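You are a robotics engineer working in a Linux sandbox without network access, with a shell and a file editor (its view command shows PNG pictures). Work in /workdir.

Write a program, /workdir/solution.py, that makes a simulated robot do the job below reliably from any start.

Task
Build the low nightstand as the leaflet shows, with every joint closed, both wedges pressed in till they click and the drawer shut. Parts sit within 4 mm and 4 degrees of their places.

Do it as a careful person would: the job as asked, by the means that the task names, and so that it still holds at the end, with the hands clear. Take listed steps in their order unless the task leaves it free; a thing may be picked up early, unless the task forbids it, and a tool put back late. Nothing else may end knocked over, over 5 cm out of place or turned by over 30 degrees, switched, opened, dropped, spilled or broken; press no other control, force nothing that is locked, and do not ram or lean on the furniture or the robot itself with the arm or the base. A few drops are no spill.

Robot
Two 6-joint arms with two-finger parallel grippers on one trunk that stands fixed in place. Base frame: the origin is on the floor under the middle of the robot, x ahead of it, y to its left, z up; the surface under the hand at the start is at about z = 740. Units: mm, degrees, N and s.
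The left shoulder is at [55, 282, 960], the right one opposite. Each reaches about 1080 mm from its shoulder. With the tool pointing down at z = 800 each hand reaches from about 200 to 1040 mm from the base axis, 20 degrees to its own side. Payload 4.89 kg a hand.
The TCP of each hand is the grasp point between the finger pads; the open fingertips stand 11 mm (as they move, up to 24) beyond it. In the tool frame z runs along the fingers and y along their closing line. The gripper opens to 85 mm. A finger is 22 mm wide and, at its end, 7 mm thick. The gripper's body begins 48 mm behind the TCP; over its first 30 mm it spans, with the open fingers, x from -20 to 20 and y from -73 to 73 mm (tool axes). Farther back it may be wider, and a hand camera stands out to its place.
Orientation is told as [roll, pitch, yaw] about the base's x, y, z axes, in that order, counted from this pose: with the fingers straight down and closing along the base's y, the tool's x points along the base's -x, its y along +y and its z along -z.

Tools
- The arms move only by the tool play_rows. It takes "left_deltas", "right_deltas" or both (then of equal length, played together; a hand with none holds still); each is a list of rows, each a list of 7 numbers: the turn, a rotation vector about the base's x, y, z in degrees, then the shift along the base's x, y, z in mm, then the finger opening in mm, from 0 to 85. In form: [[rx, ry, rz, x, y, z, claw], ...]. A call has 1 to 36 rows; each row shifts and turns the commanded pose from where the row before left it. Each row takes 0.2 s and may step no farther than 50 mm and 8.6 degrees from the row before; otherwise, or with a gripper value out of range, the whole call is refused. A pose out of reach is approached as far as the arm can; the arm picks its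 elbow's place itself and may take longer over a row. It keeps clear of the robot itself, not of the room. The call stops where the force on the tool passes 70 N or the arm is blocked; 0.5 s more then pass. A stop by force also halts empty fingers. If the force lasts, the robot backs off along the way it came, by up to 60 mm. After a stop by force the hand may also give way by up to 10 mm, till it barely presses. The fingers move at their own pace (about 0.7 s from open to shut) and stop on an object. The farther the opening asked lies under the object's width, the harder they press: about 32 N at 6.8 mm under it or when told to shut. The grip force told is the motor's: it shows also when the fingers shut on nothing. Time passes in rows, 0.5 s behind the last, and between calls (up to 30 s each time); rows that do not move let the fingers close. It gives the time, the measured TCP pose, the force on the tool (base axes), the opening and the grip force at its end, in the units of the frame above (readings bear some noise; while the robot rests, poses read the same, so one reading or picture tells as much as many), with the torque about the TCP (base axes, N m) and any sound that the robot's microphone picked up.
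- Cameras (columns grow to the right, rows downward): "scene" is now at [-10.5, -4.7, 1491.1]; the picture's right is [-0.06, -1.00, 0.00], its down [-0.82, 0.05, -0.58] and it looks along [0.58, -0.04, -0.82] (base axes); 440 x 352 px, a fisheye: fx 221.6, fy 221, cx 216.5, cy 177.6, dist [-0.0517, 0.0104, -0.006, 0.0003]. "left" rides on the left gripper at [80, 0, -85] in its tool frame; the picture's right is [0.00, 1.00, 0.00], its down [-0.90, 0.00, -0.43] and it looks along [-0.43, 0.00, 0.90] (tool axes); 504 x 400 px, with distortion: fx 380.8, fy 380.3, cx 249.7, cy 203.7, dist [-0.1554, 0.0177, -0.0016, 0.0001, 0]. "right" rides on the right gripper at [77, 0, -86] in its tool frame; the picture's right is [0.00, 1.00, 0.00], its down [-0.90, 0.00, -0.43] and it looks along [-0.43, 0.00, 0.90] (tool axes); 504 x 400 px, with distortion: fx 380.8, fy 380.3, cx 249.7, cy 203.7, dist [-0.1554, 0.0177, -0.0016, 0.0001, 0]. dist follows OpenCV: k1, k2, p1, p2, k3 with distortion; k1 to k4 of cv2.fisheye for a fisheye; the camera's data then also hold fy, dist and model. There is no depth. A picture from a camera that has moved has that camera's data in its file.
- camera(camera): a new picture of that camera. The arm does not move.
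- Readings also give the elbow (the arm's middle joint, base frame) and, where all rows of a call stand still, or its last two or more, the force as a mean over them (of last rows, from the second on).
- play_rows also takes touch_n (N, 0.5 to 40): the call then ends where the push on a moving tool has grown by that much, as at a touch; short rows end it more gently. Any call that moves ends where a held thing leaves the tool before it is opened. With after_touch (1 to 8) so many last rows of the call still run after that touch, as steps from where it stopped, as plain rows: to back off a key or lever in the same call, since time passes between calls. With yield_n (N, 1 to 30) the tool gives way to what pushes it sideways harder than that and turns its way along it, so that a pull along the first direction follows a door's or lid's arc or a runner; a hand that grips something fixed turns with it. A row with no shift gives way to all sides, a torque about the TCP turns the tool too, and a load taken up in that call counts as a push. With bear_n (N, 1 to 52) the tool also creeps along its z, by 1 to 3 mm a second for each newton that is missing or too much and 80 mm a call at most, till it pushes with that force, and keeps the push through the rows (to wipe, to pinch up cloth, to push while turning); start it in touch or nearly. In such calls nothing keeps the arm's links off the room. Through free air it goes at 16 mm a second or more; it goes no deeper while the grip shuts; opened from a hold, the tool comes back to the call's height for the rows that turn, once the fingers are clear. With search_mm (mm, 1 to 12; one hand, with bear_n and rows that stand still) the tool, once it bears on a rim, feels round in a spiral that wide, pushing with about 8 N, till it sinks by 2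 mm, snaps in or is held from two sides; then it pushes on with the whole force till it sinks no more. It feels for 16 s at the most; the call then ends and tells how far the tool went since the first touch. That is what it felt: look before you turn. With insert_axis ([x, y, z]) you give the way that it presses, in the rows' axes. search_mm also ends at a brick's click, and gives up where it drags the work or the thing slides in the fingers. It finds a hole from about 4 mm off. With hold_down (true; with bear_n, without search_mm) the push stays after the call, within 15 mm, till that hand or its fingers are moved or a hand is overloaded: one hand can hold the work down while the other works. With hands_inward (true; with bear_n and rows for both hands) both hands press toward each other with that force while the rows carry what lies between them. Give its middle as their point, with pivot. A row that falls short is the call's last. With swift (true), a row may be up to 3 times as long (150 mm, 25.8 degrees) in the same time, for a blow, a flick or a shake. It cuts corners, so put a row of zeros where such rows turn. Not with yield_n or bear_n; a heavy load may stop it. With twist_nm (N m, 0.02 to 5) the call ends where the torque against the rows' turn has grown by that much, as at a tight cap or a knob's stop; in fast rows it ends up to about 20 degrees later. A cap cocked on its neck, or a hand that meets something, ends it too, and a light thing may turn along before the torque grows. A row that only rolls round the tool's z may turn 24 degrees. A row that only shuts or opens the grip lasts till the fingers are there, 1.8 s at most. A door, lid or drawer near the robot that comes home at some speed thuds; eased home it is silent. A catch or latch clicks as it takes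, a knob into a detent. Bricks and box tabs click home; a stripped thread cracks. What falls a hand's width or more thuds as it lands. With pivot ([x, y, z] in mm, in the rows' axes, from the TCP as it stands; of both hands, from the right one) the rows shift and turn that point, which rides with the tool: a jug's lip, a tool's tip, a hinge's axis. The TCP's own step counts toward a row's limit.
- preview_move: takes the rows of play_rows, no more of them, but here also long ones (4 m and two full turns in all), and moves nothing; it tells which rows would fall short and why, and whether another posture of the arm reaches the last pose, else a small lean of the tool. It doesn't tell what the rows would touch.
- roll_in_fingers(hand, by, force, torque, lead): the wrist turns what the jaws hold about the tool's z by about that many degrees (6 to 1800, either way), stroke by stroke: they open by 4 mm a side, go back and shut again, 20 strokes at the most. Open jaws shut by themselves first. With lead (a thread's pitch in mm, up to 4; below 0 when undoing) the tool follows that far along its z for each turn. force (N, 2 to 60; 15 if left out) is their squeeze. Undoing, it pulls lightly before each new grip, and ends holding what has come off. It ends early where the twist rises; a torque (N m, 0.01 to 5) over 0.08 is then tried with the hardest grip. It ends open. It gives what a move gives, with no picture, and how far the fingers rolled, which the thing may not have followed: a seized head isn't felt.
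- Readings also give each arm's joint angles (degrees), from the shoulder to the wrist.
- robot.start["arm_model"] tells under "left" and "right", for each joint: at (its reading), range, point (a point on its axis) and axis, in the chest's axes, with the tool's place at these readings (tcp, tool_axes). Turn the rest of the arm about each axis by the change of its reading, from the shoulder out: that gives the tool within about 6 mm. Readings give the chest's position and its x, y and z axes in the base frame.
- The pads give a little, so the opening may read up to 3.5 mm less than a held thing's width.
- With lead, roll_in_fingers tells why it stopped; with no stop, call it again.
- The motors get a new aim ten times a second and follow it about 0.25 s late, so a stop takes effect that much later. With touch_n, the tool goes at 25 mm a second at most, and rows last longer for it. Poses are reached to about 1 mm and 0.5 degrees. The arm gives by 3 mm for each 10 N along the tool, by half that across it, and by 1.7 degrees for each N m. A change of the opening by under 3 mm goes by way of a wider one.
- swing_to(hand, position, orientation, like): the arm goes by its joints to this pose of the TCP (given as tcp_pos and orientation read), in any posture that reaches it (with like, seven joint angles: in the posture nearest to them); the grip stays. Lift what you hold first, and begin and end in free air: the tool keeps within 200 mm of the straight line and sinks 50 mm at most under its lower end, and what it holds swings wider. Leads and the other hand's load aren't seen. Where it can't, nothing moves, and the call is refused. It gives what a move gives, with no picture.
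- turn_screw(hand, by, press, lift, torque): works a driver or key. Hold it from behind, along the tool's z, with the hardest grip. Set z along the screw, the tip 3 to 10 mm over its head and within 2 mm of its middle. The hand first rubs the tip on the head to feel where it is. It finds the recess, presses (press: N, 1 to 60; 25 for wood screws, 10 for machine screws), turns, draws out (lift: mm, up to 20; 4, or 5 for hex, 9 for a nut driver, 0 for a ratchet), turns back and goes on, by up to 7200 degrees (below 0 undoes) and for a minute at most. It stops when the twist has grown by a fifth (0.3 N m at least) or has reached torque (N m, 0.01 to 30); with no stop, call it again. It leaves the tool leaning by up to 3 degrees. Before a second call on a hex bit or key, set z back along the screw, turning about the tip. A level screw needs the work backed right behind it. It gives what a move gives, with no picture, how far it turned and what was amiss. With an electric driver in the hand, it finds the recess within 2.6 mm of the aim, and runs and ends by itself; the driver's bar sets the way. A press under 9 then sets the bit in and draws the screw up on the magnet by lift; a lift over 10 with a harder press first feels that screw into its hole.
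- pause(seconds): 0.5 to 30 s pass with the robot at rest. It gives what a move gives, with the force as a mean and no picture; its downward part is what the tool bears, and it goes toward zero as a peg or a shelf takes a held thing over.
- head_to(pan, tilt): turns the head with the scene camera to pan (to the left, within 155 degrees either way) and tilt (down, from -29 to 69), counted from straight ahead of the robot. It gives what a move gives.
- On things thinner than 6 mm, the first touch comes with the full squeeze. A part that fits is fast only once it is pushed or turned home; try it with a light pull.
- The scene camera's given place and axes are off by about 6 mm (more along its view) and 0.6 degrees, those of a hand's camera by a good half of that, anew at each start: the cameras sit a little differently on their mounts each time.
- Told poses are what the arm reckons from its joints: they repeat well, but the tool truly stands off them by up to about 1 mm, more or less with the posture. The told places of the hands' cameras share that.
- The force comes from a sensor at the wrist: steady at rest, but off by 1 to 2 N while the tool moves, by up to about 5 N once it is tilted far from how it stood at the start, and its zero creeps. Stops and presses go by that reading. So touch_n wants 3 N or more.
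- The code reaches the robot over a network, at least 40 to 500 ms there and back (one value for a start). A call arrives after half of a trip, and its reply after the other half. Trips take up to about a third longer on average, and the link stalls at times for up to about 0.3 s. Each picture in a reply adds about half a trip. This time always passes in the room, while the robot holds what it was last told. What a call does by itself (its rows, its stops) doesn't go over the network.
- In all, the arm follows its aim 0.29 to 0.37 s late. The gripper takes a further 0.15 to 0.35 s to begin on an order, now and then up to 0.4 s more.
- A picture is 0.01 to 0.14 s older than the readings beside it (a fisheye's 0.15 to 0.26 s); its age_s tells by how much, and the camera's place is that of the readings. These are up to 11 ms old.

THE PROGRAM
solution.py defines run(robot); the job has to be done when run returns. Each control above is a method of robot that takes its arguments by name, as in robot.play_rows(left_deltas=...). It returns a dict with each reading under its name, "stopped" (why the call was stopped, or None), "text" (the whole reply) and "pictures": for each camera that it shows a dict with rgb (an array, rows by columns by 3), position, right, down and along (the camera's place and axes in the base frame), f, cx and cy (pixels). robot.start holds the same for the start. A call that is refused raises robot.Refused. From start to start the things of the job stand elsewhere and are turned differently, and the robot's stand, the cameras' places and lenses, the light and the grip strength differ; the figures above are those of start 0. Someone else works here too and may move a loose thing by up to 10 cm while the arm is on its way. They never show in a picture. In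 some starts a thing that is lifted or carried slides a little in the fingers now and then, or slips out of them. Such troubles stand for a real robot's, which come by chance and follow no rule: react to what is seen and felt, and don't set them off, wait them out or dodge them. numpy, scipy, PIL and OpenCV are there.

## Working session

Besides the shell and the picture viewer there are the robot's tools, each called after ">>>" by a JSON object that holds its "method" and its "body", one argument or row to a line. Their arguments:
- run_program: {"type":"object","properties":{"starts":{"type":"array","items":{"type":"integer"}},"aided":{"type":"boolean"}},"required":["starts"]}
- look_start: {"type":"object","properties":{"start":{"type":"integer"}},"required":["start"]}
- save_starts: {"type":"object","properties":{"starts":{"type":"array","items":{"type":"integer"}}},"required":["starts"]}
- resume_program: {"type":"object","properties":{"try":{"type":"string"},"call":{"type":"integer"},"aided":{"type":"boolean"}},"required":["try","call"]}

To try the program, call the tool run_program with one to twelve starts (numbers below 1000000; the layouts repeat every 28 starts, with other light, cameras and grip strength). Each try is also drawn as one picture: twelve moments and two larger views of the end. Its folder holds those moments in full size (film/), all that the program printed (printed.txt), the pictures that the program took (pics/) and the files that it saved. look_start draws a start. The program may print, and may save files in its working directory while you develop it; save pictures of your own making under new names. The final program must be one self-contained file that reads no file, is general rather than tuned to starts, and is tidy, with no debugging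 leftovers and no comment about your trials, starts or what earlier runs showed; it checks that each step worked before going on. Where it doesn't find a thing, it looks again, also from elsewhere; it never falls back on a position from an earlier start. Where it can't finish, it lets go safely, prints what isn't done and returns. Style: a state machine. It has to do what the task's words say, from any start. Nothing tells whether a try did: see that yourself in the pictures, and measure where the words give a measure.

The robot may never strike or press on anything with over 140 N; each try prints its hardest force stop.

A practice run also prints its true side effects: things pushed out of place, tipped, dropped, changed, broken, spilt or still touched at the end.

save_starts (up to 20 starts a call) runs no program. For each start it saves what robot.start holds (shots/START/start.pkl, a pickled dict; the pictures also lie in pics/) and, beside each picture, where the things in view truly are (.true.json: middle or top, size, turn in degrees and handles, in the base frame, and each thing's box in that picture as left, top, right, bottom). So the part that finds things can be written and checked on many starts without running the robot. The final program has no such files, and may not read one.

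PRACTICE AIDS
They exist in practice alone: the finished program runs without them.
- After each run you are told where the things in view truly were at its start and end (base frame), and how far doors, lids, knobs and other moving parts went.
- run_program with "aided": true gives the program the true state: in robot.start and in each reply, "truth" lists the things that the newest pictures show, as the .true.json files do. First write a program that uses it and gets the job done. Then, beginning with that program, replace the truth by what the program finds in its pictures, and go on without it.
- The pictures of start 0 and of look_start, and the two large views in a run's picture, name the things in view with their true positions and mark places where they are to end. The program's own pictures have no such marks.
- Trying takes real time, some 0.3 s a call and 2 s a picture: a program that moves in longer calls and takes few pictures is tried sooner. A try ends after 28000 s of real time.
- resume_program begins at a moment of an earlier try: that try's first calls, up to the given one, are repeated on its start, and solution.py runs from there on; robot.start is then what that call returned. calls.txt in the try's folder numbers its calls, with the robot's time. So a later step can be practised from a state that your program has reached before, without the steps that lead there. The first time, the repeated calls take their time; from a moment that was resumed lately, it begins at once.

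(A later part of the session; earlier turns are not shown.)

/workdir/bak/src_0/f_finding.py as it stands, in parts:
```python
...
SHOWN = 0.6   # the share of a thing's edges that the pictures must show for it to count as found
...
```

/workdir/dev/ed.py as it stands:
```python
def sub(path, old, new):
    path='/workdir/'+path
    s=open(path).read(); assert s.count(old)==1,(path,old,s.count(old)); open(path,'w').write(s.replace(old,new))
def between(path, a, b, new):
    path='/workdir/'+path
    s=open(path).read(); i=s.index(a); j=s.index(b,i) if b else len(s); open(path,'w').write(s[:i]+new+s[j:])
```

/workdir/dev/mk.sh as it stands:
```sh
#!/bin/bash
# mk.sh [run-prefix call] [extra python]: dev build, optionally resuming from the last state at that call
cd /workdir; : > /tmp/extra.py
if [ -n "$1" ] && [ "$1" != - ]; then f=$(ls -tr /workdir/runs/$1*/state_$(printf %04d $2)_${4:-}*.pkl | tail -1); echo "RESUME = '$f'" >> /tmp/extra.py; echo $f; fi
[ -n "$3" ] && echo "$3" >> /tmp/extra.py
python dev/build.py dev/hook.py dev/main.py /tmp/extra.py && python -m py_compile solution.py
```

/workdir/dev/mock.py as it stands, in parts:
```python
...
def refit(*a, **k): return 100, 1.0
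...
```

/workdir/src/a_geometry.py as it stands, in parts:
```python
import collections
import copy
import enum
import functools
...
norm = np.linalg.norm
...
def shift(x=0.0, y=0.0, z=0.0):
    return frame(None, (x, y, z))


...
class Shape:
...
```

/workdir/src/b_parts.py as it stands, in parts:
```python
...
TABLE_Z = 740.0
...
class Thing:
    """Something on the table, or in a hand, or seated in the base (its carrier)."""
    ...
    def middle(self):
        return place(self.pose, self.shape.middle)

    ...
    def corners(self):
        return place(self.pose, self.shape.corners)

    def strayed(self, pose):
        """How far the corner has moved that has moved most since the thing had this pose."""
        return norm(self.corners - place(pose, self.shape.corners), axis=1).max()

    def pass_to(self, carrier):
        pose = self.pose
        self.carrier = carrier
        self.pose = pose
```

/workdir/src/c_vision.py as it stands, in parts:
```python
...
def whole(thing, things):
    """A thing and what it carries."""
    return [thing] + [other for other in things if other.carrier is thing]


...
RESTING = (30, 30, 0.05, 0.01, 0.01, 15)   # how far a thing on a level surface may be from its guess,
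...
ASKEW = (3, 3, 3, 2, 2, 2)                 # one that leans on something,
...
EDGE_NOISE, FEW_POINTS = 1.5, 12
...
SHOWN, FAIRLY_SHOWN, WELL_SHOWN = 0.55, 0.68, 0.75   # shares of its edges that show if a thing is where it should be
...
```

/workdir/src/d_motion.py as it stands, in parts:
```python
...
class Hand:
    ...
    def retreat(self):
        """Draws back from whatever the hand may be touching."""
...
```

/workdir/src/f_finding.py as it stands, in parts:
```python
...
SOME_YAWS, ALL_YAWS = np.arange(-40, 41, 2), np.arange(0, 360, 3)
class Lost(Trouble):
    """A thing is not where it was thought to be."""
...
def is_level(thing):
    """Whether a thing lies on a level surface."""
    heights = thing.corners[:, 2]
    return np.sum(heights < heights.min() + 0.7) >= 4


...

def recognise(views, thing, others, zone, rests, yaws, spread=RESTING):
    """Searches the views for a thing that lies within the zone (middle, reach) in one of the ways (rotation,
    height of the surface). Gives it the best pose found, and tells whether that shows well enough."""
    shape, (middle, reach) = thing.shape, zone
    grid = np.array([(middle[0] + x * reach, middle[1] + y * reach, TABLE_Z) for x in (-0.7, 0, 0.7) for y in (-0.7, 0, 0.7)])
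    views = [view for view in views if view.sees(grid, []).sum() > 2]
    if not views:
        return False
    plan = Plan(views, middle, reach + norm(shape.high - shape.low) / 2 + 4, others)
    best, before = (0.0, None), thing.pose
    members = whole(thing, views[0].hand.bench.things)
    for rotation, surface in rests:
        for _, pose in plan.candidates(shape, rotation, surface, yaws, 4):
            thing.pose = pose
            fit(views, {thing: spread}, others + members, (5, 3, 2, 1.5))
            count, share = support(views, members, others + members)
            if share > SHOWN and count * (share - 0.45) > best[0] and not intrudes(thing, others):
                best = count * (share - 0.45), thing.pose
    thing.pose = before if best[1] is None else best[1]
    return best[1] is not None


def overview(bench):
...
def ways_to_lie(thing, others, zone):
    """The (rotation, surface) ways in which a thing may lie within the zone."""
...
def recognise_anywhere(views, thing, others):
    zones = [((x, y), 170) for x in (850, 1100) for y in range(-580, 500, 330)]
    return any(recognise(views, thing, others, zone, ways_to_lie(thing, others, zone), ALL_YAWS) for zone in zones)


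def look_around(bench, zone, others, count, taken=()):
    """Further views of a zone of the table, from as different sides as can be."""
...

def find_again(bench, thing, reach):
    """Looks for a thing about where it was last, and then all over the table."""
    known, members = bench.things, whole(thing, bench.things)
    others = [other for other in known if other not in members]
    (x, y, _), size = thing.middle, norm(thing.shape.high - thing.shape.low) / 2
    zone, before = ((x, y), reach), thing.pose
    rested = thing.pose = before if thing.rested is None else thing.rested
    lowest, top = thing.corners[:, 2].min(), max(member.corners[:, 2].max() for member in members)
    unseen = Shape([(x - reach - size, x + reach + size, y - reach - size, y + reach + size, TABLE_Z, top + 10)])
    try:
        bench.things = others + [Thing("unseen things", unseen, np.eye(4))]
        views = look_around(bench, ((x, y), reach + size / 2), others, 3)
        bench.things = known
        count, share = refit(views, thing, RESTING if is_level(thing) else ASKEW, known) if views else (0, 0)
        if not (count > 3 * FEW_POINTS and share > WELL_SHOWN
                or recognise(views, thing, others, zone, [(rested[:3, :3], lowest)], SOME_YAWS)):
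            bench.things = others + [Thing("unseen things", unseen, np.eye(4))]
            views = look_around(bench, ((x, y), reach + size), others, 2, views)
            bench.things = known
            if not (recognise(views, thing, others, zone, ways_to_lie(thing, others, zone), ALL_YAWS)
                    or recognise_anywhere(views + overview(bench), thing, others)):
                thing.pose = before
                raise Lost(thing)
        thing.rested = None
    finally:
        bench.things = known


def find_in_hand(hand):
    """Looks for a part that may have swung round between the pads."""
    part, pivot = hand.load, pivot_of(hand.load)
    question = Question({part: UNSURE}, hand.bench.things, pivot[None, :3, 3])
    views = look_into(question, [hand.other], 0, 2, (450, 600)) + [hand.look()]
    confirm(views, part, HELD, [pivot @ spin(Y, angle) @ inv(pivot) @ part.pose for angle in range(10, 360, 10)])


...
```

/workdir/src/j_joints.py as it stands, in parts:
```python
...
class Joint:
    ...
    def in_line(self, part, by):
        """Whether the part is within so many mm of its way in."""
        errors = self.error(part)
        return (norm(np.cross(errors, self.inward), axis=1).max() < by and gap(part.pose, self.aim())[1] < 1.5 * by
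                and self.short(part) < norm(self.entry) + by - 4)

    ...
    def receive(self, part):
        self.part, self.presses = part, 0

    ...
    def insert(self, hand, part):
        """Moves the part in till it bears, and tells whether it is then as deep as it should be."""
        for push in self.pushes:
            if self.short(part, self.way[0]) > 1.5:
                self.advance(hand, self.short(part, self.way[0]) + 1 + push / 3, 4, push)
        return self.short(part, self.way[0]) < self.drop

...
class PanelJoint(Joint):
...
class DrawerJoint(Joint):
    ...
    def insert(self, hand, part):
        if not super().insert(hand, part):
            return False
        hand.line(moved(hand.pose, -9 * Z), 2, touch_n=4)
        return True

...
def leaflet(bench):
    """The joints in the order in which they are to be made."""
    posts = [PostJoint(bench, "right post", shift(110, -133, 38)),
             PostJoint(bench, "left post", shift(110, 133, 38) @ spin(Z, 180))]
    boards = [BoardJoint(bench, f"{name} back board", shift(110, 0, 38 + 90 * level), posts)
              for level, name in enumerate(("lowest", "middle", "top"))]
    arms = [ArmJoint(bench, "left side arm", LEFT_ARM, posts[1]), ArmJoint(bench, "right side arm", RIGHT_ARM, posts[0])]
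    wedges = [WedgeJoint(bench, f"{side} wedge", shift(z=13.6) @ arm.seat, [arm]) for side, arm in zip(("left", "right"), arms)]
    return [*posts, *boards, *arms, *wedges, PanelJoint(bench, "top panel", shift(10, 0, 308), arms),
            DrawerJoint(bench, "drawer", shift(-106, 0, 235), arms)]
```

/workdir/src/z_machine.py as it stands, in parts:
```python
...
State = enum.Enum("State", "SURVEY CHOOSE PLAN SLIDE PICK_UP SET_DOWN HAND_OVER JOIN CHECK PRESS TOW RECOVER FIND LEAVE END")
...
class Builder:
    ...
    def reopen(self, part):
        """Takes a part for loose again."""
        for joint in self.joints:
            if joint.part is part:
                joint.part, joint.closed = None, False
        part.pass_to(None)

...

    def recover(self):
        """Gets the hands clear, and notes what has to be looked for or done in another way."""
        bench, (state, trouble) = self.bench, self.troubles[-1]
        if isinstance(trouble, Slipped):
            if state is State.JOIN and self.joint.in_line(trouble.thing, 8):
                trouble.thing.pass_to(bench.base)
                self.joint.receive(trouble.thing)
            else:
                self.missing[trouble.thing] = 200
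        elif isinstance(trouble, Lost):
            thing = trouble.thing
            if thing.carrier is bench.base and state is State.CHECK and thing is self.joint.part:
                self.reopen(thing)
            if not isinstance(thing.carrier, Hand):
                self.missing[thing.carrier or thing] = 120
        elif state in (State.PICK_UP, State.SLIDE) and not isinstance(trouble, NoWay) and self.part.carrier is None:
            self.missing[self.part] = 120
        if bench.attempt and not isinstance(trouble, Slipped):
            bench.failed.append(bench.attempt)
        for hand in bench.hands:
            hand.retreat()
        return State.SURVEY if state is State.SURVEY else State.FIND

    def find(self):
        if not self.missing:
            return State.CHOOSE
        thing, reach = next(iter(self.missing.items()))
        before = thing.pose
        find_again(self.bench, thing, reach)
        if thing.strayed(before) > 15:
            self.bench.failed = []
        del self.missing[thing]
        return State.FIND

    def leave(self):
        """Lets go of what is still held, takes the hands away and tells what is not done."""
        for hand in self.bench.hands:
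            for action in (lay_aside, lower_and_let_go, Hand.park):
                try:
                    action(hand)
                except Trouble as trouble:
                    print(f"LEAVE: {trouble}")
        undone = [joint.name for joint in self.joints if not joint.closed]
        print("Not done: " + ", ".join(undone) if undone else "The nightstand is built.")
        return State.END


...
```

```bash
cd /workdir; python - <<'E'
import sys; sys.path.insert(0, 'dev')
from ed import *
sub('src/a_geometry.py', "import collections\n", "import collections\nimport contextlib\n")
between('src/f_finding.py', "def find_again", "def find_in_hand", '''@contextlib.contextmanager
def keeping_off(bench, members, zone, top):
    """Takes for an obstacle, in place of some things, the whole zone in which they may be."""
    ((x, y), reach), known = zone, bench.things
    unseen = Shape([(x - reach, x + reach, y - reach, y + reach, TABLE_Z, top)])
    bench.things = [thing for thing in known if thing not in members] + [Thing("unseen things", unseen, np.eye(4))]
    try:
        yield
    finally:
        bench.things = known


def find_again(bench, thing, reach):
    """Looks for a thing about where it was last, and then all over the table."""
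    members, spot, size = whole(thing, bench.things), thing.middle[:2], norm(thing.shape.high - thing.shape.low) / 2
    others, zone = [other for other in bench.things if other not in members], (spot, reach)
    rested = thing.pose = thing.pose if thing.rested is None else thing.rested
    lowest, top = thing.corners[:, 2].min(), max(member.corners[:, 2].max() for member in members) + 10
    with keeping_off(bench, members, (spot, reach + size), top):
        views = look_around(bench, (spot, reach + size / 2), others, 3)
    count, share = refit(views, thing, RESTING if is_level(thing) else ASKEW, bench.things) if views else (0, 0)
    if count < 3 * FEW_POINTS or share < WELL_SHOWN:
        thing.pose = rested
        if not recognise(views, thing, others, zone, [(rested[:3, :3], lowest)], SOME_YAWS, FAIRLY_SHOWN):
            with keeping_off(bench, members, (spot, reach + size), top):
                views = look_around(bench, (spot, reach + size), others, 2, views)
            if not (recognise(views, thing, others, zone, ways_to_lie(thing, others, zone), ALL_YAWS)
                    or recognise_anywhere(views + overview(bench), thing, others)):
                raise Lost(thing)
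    thing.rested = None


''')
sub('src/f_finding.py', "rests, yaws, spread=RESTING):", "rests, yaws, least=SHOWN):")
sub('src/f_finding.py', "{thing: spread}, others + members", "{thing: RESTING}, others + members")
sub('src/f_finding.py', "if share > SHOWN and count * (share - 0.45)", "if share > least and count * (share - 0.45)")
between('src/z_machine.py', "    def recover(self):", "    def leave(self):", '''    def recover(self):
        """Gets the hands clear, and notes what has to be looked for or done in another way."""
        bench, (state, trouble) = self.bench, self.troubles[-1]
        if isinstance(trouble, Slipped):
            if state is State.JOIN and self.joint.in_line(trouble.thing, 8):
                trouble.thing.pass_to(bench.base)
                self.joint.receive(trouble.thing)
            else:
                self.missing[trouble.thing] = 200
        elif isinstance(trouble, Lost) and state is not State.FIND:
            thing = trouble.thing
            if thing.carrier is bench.base and state is State.CHECK and thing is self.joint.part:
                self.missing[bench.base] = 120
                self.reopen(thing)
            self.missing[bench.base if thing.carrier is bench.base else thing] = 120
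        elif state is State.PLAN:
            self.missing = {bench.base: 120, self.part: 120}
        elif state in (State.PICK_UP, State.SLIDE, State.HAND_OVER) and not isinstance(trouble, NoWay):
            self.missing[self.part] = 120
        if bench.attempt and not isinstance(trouble, Slipped):
            bench.failed.append(bench.attempt)
        for hand in bench.hands:
            hand.retreat()
        return State.SURVEY if state is State.SURVEY else State.FIND

    def find(self):
        if not self.missing:
            return State.CHOOSE
        thing, reach = next(iter(self.missing.items()))
        if isinstance(thing.carrier, Hand):
            del self.missing[thing]
            find_in_hand(thing.carrier)
            return State.FIND
        before = thing.pose
        find_again(self.bench, thing, reach)
        if thing.strayed(before) > 15:
            self.bench.failed = []
        del self.missing[thing]
        return State.FIND

''')
sub('src/j_joints.py', 'PanelJoint(bench, "top panel", shift(10, 0, 308), arms)', 'PanelJoint(bench, "top panel", shift(11.5, 0, 308), arms)')
E
cat dev/mock.py | head -90
```

```text
"""mock.py run-prefix [call tag]: the state machine with perfect seeing and moving, to test the planning"""
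exec(open('/workdir/dev/env.py').read())
import traceback
V = int(os.environ.get('V', 0))
def _play(self, poses, opening=None, **o):
    if opening is not None:
        self.opening = opening; f = sys._getframe(2)
        self.width = f.f_locals['width'] if opening == 0 and f.f_code.co_name == 'take' else opening
    q, s = self.arm.joints(np.array(poses))
    if s.min() < -2.4: print('   UNREACHED', sys._getframe(2).f_code.co_name, sys._getframe(3).f_code.co_name, s.min())
    self.pose, self.joints = poses[-1], q[-1]; STATS['rows'] += len(poses) + 5
    if self.load:
        STATS['carry'] += (len(poses) + 5) / 5
    return 'touch' if o.get('touch_n') and sys._getframe(2).f_code.co_name in ('slide', 'set_down') else None
Hand.play = _play
def _look(self):
    STATS['looks'] += 1; v = self.view_from(self.pose); v.hand = self; return v
Hand.look = _look
def confirm(*a, **k): pass
def confirm_all(*a, **k): pass
def fit(*a, **k): pass
def refit(*a, **k): return 100, 1.0
def _insert(self, hand, part):
    hand.play([hand.tool_for(self.aim(self.way[0]))]); return True
def _inspect(self):
    self.part.local = self.seat if self.presses or self.shape not in (WEDGE, DRAWER) else shift(*self.way[0]) @ self.seat
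    self.bench.clicks += self.presses
for c in [Joint] + Joint.__subclasses__():
    c.insert = _insert; c.inspect = _inspect
_th = towing_hold
def towing_hold(b, p, path):
    r = _th(b, p, path)
    if V: print('   tow', r[0].side, r[1][:3, 3].round(), r[1][:3, 2], r[1][:3, 0], r[2], len(r[3]), pose_text(r[3][-1]))
    return r
def simulate(B):
    global STATS
    STATS = collections.Counter(); out = []; t00 = time.process_time()
    B.bench.robot = None
    upgrade(B)
    for n in range(250):
        s = B.state; t0 = time.process_time()
        if s.name in ('END', 'LEAVE') or len(B.troubles) > 2: break
        B.advance()
        if s.name in ('SLIDE', 'PICK_UP', 'SET_DOWN', 'HAND_OVER', 'JOIN', 'TOW', 'PRESS', 'RECOVER'):
            out.append({'SLIDE': 'slide' + str(B.step.by[:2].round().tolist()) if s.name == 'SLIDE' else '', 'PICK_UP': 'P' + 'LR'[B.step.hold[0]] if s.name == 'PICK_UP' else '', 'SET_DOWN': 'down', 'HAND_OVER': 'over', 'JOIN': f'[{B.joint.name}]', 'TOW': 'TOW', 'PRESS': 'press', 'RECOVER': '!!'}[s.name])
        if V and s.name == 'PLAN' and hasattr(B.step, 'hold'):
            g = B.grasps; i = B.step.hold[1]
            print(B.joint.name, B.state.name, 'hand', B.step.hold[0], 'w', g.widths[i], 'cover %.2f' % g.covers[i], g.poses[i][:3, 3].round(), g.poses[i][:3, 2], 'station', None if B.step.station is None else place(B.step.station, B.part.shape.centroid).round(), '%.1fs' % (time.process_time() - t0))
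    print(' '.join(out), B.state.name, B.joint and B.joint.name, dict(STATS), '%.0fs' % (time.process_time() - t00), flush=True)
    return B
if __name__ == '__main__':
    for run in sys.argv[1:]:
        if ':' in run:
            run, n, tag = run.split(':')
            f = sorted(glob.glob(f'/workdir/runs/{run}*/state_{int(n):04d}_{tag}*.pkl'))[-1]
        else: f = f'/workdir/dev/lay/state_{int(run):04d}_CHOOSE.pkl'
        print(run, end=': ')
        try:
            B = load_state(None, f); B.troubles = []; B.path = None
            B = simulate(B)
            os.chdir('/tmp'); B.grasps = None
            with open(f'/tmp/mock{run}_state_0000_CHOOSE.pkl', 'wb') as fh: _P(fh).dump(B)
        except Exception: print(traceback.format_exc()[-900:])
```

```bash
cd /workdir; python - <<'E'
import sys; sys.path.insert(0, 'dev')
from ed import *
sub('src/z_machine.py', """            if thing.carrier is bench.base and state is State.CHECK and thing is self.joint.part:
                self.missing[bench.base] = 120
                self.reopen(thing)
""", """            if thing is self.joint.part and any(getattr(earlier, "thing", None) is thing and then is State.CHECK
                                                for then, earlier in self.troubles[:-1]):
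                self.reopen(thing)
""")
E
V=1 python dev/mock.py 032_start2:189:CHOOSE 2>&1 | cut -c1-600 | tail -32; dev/mk.sh 032_start2 209 "def until(b): return b.joints[2].closed or len(b.troubles) > 1" JOIN
```

```text
032_start2: lowest back board PICK_UP hand 0 w 8.0 cover 1.00 [ 0. 97. 71.] [-0.   -0.87 -0.5 ] station [810.  52. 908.] 3.4s
lowest back board HAND_OVER hand 0 w 8.0 cover 1.00 [-0. 97. 71.] [ 0.   -0.87 -0.5 ] station [ 892.   25. 1053.] 0.9s
lowest back board JOIN hand 1 w 8.0 cover 0.31 [  0. -12. 102.] [ 0. -0. -1.] station None 0.4s
middle back board PICK_UP hand 0 w 8.0 cover 0.88 [ 0. 59. 83.] [-0.   -0.71 -0.71] station [808.  24. 901.] 4.5s
middle back board HAND_OVER hand 0 w 8.0 cover 0.88 [ 0. 59. 83.] [-0.   -0.71 -0.71] station [864.  71. 935.] 1.8s
middle back board JOIN hand 1 w 8.0 cover 1.00 [-0.  0. 60.] [-0. -0. -1.] station None 0.4s
top back board PICK_UP hand 0 w 8.0 cover 1.00 [ 0. 99. 76.] [-0.   -0.97 -0.26] station [ 897.   87. 1013.] 2.1s
top back board HAND_OVER hand 0 w 8.0 cover 1.00 [ 0. 99. 76.] [-0.   -0.97 -0.26] station [ 897.   87. 1013.] 3.1s
top back board JOIN hand 1 w 8.0 cover 1.00 [ 0.  0. 51.] [ 0. -0. -1.] station None 0.6s
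left side arm PICK_UP hand 1 w 38.0 cover 0.38 [-113.  -24.    9.] [0. 1. 0.] station [ 750. -650.  756.] 3.2s
left side arm SET_DOWN hand 1 w 38.0 cover 0.38 [-113.  -24.    9.] [0. 1. 0.] station [ 750. -650.  756.] 2.0s
SET_DOWN: the left side arm met no surface
left side arm SET_DOWN hand 1 w 38.0 cover 0.38 [-113.  -24.    9.] [0. 1. 0.] station [ 778. -650.  756.] 1.6s
SET_DOWN: the left side arm met no surface
left side arm SET_DOWN hand 1 w 38.0 cover 0.38 [-113.  -24.    9.] [0. 1. 0.] station [ 800. -626.  756.] 1.5s
SET_DOWN: the left side arm met no surface
PL over [lowest back board] PL over [middle back board] PL over [top back board] PR down !! down !! down RECOVER left side arm {'rows': 1578, 'looks': 29, 'carry': 130.00000000000003} 31s
/workdir/runs/032_start2/state_0209_JOIN.pkl
```

>>> {"method": "resume_program", "body": {
  "try": "032_start2",
  "call": 209,
  "aided": true
}}

```text
start 2: the program ran to its end; ended at 716 s after 75 calls; force stops 0; side effects: low board is still touched; picture: runs/033_start2/film.png
truly, at the start (base frame, mm): nightstand base middle [926.0, -108.0, 759.0], turned -80.0 degrees; grooved post middle [905.0, -315.0, 755.0], turned -89.0 degrees; left side arm middle [789.0, -572.0, 765.0], turned 156.0 degrees; grooved post middle [907.0, -379.0, 755.0], turned -90.0 degrees; right side arm middle [1094.0, -554.0, 765.0], turned 19.0 degrees; back board middle [900.0, 97.0, 791.0], turned 0.0 degrees; back board middle [900.0, 147.0, 791.0], turned 0.0 degrees; back board middle [900.0, 197.0, 791.0], turned 0.0 degrees; lugged top panel middle [900.0, 247.0, 861.0], turned 0.0 degrees; oak-fronted drawer box middle [918.0, 409.0, 790.0], turned 175.0 degrees; walnut wedge middle [753.0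, -80.0, 765.0], turned -90.0 degrees; walnut wedge middle [753.0, -140.0, 765.0], turned -90.0 degrees
truly, at the end (base frame, mm): nightstand base middle [813.0, -308.0, 759.0], turned -174.0 degrees; grooved post middle [691.0, -430.0, 909.0], turned 5.0 degrees; left side arm middle [773.0, -641.0, 765.0], turned 156.0 degrees; grooved post middle [956.0, -404.0, 909.0], turned -174.0 degrees; right side arm middle [1094.0, -554.0, 765.0], turned 19.0 degrees; back board middle [823.0, -415.0, 1129.0], turned -174.0 degrees; back board middle [900.0, 147.0, 791.0], turned 0.0 degrees; back board middle [900.0, 197.0, 791.0], turned 0.0 degrees; lugged top panel middle [900.0, 247.0, 861.0], turned 0.0 degrees; oak-fronted drawer box middle [918.0, 409.0, 790.0], turned 175.0 degrees; walnut wedge middle [753.0, -140.0, 765.0], turned -90.0 degrees
JOIN: the lowest back board does not go in
JOIN: the lowest back board does not go in
calls 284 t 716.0 made 2
```

```bash
cd /workdir && ls runs | tail -5 && cat dev/join.sh && dev/join.sh 033 209 284 | head -120
```

```text
032_start4
032_start5
032_start6
032_start7
033_start2
#!/bin/bash
# join.sh run from to: the pushes of a joint
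awk -v b=$2 -v c=$3 '$1==b{p=1} $1==c{p=0} p' $(ls -d /workdir/runs/$1* | tail -1)/log.txt | sed -e "s/; the commanded pose[^\"']*//; s/the force on the tool changed by as much as was asked/TOUCH/; s/, / /g; s/stopped in row//; s/(right hand)//; s/(left hand)//; s/{'touch_n': /T/; s/ t=[0-9.]*//" | grep -vE "camera|view errors|doubt|FIT" | cut -c1-${4:-170} | awk '/align/{a=$0; next} /^[0-9]* T/{if (a) print a; a=""; print; next} /ALL|leant|CHECKED|TROUBLE/'
```

```bash
cd /workdir && cat src/j_joints.py
```

```text
# ---------------------------------------------------------------------------
# The joints, in the base's frame
# ---------------------------------------------------------------------------
class Joint:
    """The place of one part in the nightstand, and the way of putting it there."""
    shape = None
    turns = [np.eye(4)]   # the turns that leave the part the same
    inward = -Z           # the direction in which it goes home
    way = ()              # shifts from the seat: where the hand lets go, places it passes, where it starts
    entry = ()            # the shift at which the part is about to meet its mates
    tips = ()             # the points of the part that have to find their way in
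    play = (1, 1, 4)      # and by how much they may miss it
    lead = 10             # how far from the entry it has surely found its way
    probes = [(1.4 * x, 1.4 * y, 0) for x, y in ((1, 0), (-1, 0), (0, 1), (0, -1), (1, 1), (-1, -1), (1, -1), (-1, 1))]
    pushes = (8, 16)      # the forces with which the hand tries to bring it in
    drop = 2.5            # how far it may be short of its depth when it is let go
    button = ()           # the point at which it is pressed home
    press_force = 20      # and how hard

    def __init__(self, bench, name, seat, mates=()):
        self.bench, self.name, self.seat, self.mates = bench, name, seat, mates
        self.part, self.presses, self.closed = None, 0, False

    def preference(self, grasps):
        """Costs of grasps that do not suit the joint."""
        return 0.0

    def guides(self):
        """The things that the part goes into, with their leeway."""
        return {mate.part: SEATED for mate in self.mates} or {self.bench.base: SETTLED}

    def aim(self, by=(0, 0, 0)):
        """The seat so shifted, where the mates as last seen put it."""
        nominal = shift(*by) @ self.seat
        tips = place(nominal, self.tips)
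        errors = [mate.part.local @ inv(mate.seat) for mate in self.mates if mate.part] or [np.eye(4)]
        if len(errors) == 1:
            middle, found, yaw = tips.mean(0), place(errors[0], tips.mean(0)), heading(errors[0])
        else:
            nearest = [tips[norm(tips[:, :2] - mate.seat[:2, 3], axis=1).argmin()] for mate in self.mates]
            ends = np.array([place(error, tip) for error, tip in zip(errors, nearest)])
            middle, found = np.mean(nearest, 0), ends.mean(0)
            yaw = np.degrees(np.cross(unit(nearest[1] - nearest[0]), unit(ends[1] - ends[0]))[2])
        return self.bench.base.pose @ shift(*found) @ spin(Z, yaw) @ shift(*-middle) @ nominal

    def costs(self, transfer, among):
        """For each of the part's turns, the costs of making the joint with each hold."""
        among = among + self.preference(transfer.grasps)
        return np.array([among + transfer.along([self.aim(by) @ same for by in self.way], among)
                         + transfer.rolling(self.aim() @ same) for same in self.turns])

    def error(self, part, by=(0, 0, 0)):
        """How far the part's tips are from the seat so shifted, in the base's axes."""
        return (place(part.pose, self.tips) - place(self.aim(by), self.tips)) @ self.bench.base.pose[:3, :3]

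    def short(self, part, by=(0, 0, 0)):
        """How far the part has yet to go to the seat so shifted."""
        return -(self.error(part, by) @ self.inward).min()

    def in_line(self, part, by):
        """Whether the part is within so many mm of its way in."""
        errors = self.error(part)
        return (norm(np.cross(errors, self.inward), axis=1).max() < by and gap(part.pose, self.aim())[1] < 1.5 * by
                and self.short(part) < norm(self.entry) + by - 4)

    def question(self, part, spread, scales):
        return Question({part: spread, **self.guides()}, self.bench.things, place(part.pose, self.tips),
                        self.bench.base.pose[:3, :3].T / np.array(scales)[:, None])

    def measure(self, hand):
        """Finds how the held part stands to its mates, with the other hand's camera too if need be."""
        part, views = hand.load, check_hold(hand)
        question = self.question(part, HELD, self.play)
        for view in views:
            question.add(view)
        views += look_into(question, [hand.other], 0.7, 2)
        confirm(views, part, HELD, enough=WELL_SHOWN)
        confirm_all(views, question.spreads)
        tools = [hand.tool_for(self.aim(by)) for by in np.linspace(self.entry, self.way[0], 8)]
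        if Space(hand.arm, self.bench.solids([part]), part.clamped).tool_clearance(tools).min() < -1:
            raise NoWay(f"the {part.name} has shifted too far in the {hand.side} hand")
        beside = Space(hand.arm, hand.other.solids(), 85, part)
        if beside.tool_clearance(tools + [tools[-1] @ shift(z=-BACK_OFF)]).min() < SAFE_GAP:
            hand.other.park()

    def align(self, hand, by):
        """Brings the held part to the seat so shifted, to within the arm's finest steps; tells whether the way was free."""
        aim = self.aim(by)
        if hand.line(hand.tool_for(aim), 5, touch_n=8):
            return False
        for _ in range(4):
            pose = hand.load.pose
            askew = np.abs(turn_vector(aim[:3, :3] @ pose[:3, :3].T)).max() > 0.36
            off = (place(aim, self.tips) - place(pose, self.tips)).mean(0)
            if not askew and np.abs(off).max() < 0.62:
                break
            hand.glide(hand.tool_for(aim if askew else moved(pose, off * (np.abs(off) > 0.5))), 5)
        return True

    def make(self, hand):
        """Puts the held part in and lets go of it."""
        part = hand.load
        hand.approach(hand.tool_for(self.aim(self.way[-1])))
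        outset = hand.pose
        for _ in range(3):
            self.measure(hand)
            if self.enter(hand, part) and self.insert(hand, part):
                self.receive(part)
                let_go(hand, self.bench.base)
                return
            hand.glide(moved(hand.pose, min(self.short(part, self.entry), 0) * self.bench.base.pose[:3, :3] @ self.inward), 6)
            hand.glide(outset, 6)
        raise Trouble(f"the {self.name} does not go in")

    def enter(self, hand, part):
        """Tries gently whether the part enters where it should, or else a little beside that."""
        if not self.align(hand, self.entry):
            return False
        start, axes = hand.pose, self.bench.base.pose[:3, :3]
        for probe in ((0, 0, 0), *self.probes):
            if any(probe):
                hand.play([moved(hand.pose, -3 * axes @ self.inward), moved(start, axes @ (probe + self.inward))])
            self.advance(hand, self.lead + self.short(part, self.entry), 1.3, 4)
            if self.short(part, self.entry) < 2.5 - self.lead:
                return True
        return False

    def receive(self, part):
        self.part, self.presses = part, 0

    def advance(self, hand, length, step, force):
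        """Moves the hand inward till it has gone so far or pushes so hard."""
        return hand.line(moved(hand.pose, length * self.bench.base.pose[:3, :3] @ self.inward), step, touch_n=force)

    def insert(self, hand, part):
        """Moves the part in till it bears, and tells whether it is then as deep as it should be."""
        for push in self.pushes:
            if self.short(part, self.way[0]) > 1.5:
                self.advance(hand, self.short(part, self.way[0]) + 1 + push / 3, 4, push)
        return self.short(part, self.way[0]) < self.drop

    def inspect(self):
        """Finds how the part that was put in sits."""
        part, hand = self.part, min(self.bench.hands, key=lambda hand: gap(hand.pose, self.part.pose)[0])
        left_at = self.error(part).mean(0) @ self.inward
        part.pose = self.aim(self.inward * left_at * (self.inward[2] == 0))
        spread = np.array(ASKEW) + 5 * np.append(np.abs(self.inward), np.zeros(3))
        question, views = self.question(part, spread, (2, 2, 2) - np.abs(self.inward)), [hand.look()]
        question.add(views[0])
        views += look_into(question, self.bench.hands, 0.7, 2)
        confirm(views, part, spread, [self.aim(-depth * self.inward) for depth in np.arange(0, norm(self.entry), 14)])
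        confirm_all(views, question.spreads)

    def is_home(self):
        return self.short(self.part) < 2

    def press(self):
        """Presses the part home with the fingertips."""
        part, inward = self.part, self.bench.base.pose[:3, :3] @ self.inward
        self.presses += 1
        found = fingertips_on(self.bench, part, place(part.pose, self.button), inward, self.short(part) * inward)
        if not found:
            raise Trouble(f"no hand can press the {self.name} home")
        hand, tool = found
        hand.glide(come_before(hand, part, inv(part.pose) @ tool, 0, ASKEW), 10, touch_n=12)
        start = hand.pose
        self.push_home(hand, self.short(part) + 20)
        part.pose = moved(part.pose, inward * np.clip((hand.pose - start)[:3, 3] @ inward - 8, 0, self.short(part)))
        hand.glide(moved(hand.pose, -20 * inward), 10)
        hand.glide(hand.pose @ shift(z=-BACK_OFF), 15, touch_n=12)

    def push_home(self, hand, length):
        self.advance(hand, length + self.press_force / 3, 4, self.press_force)


class PostJoint(Joint):
    shape, way, entry, tips = POST, [(0, 0, 0), (0, 0, 48)], (0, 0, 38), [(0, 0, -34)]
    drop, button = 14, (0, 0, 298)

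    def preference(self, grasps):
        heights, upward = grasps.poses[:, 2, 3], grasps.poses[:, 2, 2]
        return np.where((heights < 140) & (upward < 0.05), np.maximum(heights - 80, 0) / 60, np.inf)


class BoardJoint(Joint):
    shape, tips = BOARD, [(0, -122, 0), (0, 122, 0)]
    turns = [np.eye(4), spin(Z, 180), shift(z=90) @ spin(X, 180), shift(z=90) @ spin(Y, 180)]
    play, pushes, drop, button = (1.2, 1.2, 4), (8, 12), 10, (0, 0, 90)
    threading = [(2.5, 45, 3), (2.5, 32, 3), (-2.5, 32, 3), (-2.5, 26, 0), (0, 24, 0), (0, 7, 0)]

    def __init__(self, bench, name, seat, mates):
        super().__init__(bench, name, seat, mates)
        self.depth = mates[0].seat[2, 3] + POST.solids[0, 2, 1] - seat[2, 3]
        self.way, self.entry = [(0, 0, 4), (0, 0, self.depth / 2), (0, 0, self.depth + 38)], (0, 0, self.depth + 32)

    def leaning(self, lean, dip, aside=0, rise=0, tilt=0):
        """The board as it leans on one rim of the grooves and dips into them, or so far aside and above that and tilted."""
        side = np.sign(lean)
        return (self.aim((0, aside, self.depth - 1 + rise)) @ spin(X, tilt)
                @ shift(x=4.4 * side) @ spin(Y, lean) @ shift(-4 * side, 0, -dip))

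    def enter(self, hand, part):
        """Leans the board, so that its lower edge is a wedge that the grooves centre, and stands it up in them.
        It gets there between the posts' tenons with one end ahead of the other, nudging that post aside."""
        hand.other.park()
        space, dip = Space(hand.arm, self.bench.solids([part]), part.clamped), 5.6

        def threaded(lean):
            return [hand.tool_for(self.leaning(lean, dip, *stage)) for stage in self.threading + [(0, -4, 0)]]

        lean = max((40, -40, 30, -30, 15, -15), key=lambda lean: abs(lean) / 2 + space.tool_clearance(threaded(lean), 8).min() * 4)
        first, *others, last = threaded(lean)
        turning = [hand.tool_for(self.leaning(share * lean, dip, *self.threading[0])) for share in np.linspace(0.1, 1, 10)]
        if hand.follow(turning, 15, touch_n=8) or hand.follow(others, 4, touch_n=8):
            return False
        hand.line(last, 1.3, touch_n=4)
        high = (part.pose - self.leaning(lean, dip))[2, 3]
        if high > 3:
            return False
        rising = [self.leaning(share * lean, np.interp(share * abs(lean), (0, 12, 40), (12, 5, dip)), 0, high)
                  @ shift(x=np.sign(lean) * np.interp(share, (0, 0.25, 0.8, 1), (0, 2.5, 2.5, 0)))
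                  for share in np.linspace(0.95, 0.001, 20)]
        return not hand.follow([hand.tool_for(pose) for pose in rising], 8, touch_n=14)


class ArmJoint(Joint):
    way, entry, tips = [(0, 0, 0), (0, 0, 34), (-12, 0, 40)], (0, 0, 32), [(0, 0, 0)]
    button = (-24, 0, 28)

    def __init__(self, bench, name, shape, post):
        super().__init__(bench, name, shift(*post.seat[:3, 3] + POST.solids[0, 2, 1] * Z), [post])
        self.shape = shape


class WedgeJoint(Joint):
    shape, turns = WEDGE, [np.eye(4), spin(Z, 180)]
    way, entry, tips = [(0, 0, 4), (0, 0, 30)], (0, 0, 18.5), [(0, 0, 0)]
    pushes, drop, button, press_force = (6,), 5, (0, 0, 34), 40

    def make(self, hand):
        self.clicks_before = self.bench.clicks
        super().make(hand)

    def guides(self):
        arm = self.mates[0]
        return {arm.part: SEATED, arm.mates[0].part: SEATED}

    def is_home(self):
        """It has clicked, or it is at its depth and gives no further."""
        return self.bench.clicks > self.clicks_before or self.presses > 1 and self.short(self.part) < 1.2


class PanelJoint(Joint):
    shape, tips = PANEL, [(0, -122.5, 0), (0, 122.5, 0)]
    turns = [np.eye(4), spin(Z, 180), shift(z=14) @ spin(X, 180), shift(z=14) @ spin(Y, 180)]
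    way, entry = [(0, 0, 0), (0, 0, 45)], (0, 0, 32)
    play, pushes, drop, button = (2.5, 1.5, 4), (5,), 6, (0, 0, 14)
    probes = [(0, 2, 0), (0, -2, 0), (3, 0, 0), (-3, 0, 0)]


class DrawerJoint(Joint):
    shape, tips, inward = DRAWER, [(195, -112.8, 0), (195, 112.8, 0)], X
    way, entry = [(-30, 0, 0), (-130, 0, 4), (-220, 0, 5)], (-203, 0, 5)
    play, pushes, drop, button = (5, 2, 3), (10,), 10, (-18, 0, 35)
    lead, probes = 20, [(0, 0, 3), (0, 2, 0), (0, -2, 0), (0, 0, -3)]

    def insert(self, hand, part):
        if not super().insert(hand, part):
            return False
        hand.line(moved(hand.pose, -9 * Z), 2, touch_n=4)
        return True

    def push_home(self, hand, length):
        self.advance(hand, max(length - 20, 1), 4, 12)
        self.advance(hand, 22, 1.3, 7)


def leaflet(bench):
    """The joints in the order in which they are to be made."""
    posts = [PostJoint(bench, "right post", shift(110, -133, 38)),
             PostJoint(bench, "left post", shift(110, 133, 38) @ spin(Z, 180))]
    boards = [BoardJoint(bench, f"{name} back board", shift(110, 0, 38 + 90 * level), posts)
              for level, name in enumerate(("lowest", "middle", "top"))]
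    arms = [ArmJoint(bench, "left side arm", LEFT_ARM, posts[1]), ArmJoint(bench, "right side arm", RIGHT_ARM, posts[0])]
    wedges = [WedgeJoint(bench, f"{side} wedge", shift(z=13.6) @ arm.seat, [arm]) for side, arm in zip(("left", "right"), arms)]
    return [*posts, *boards, *arms, *wedges, PanelJoint(bench, "top panel", shift(11.5, 0, 308), arms),
            DrawerJoint(bench, "drawer", shift(-106, 0, 235), arms)]
```

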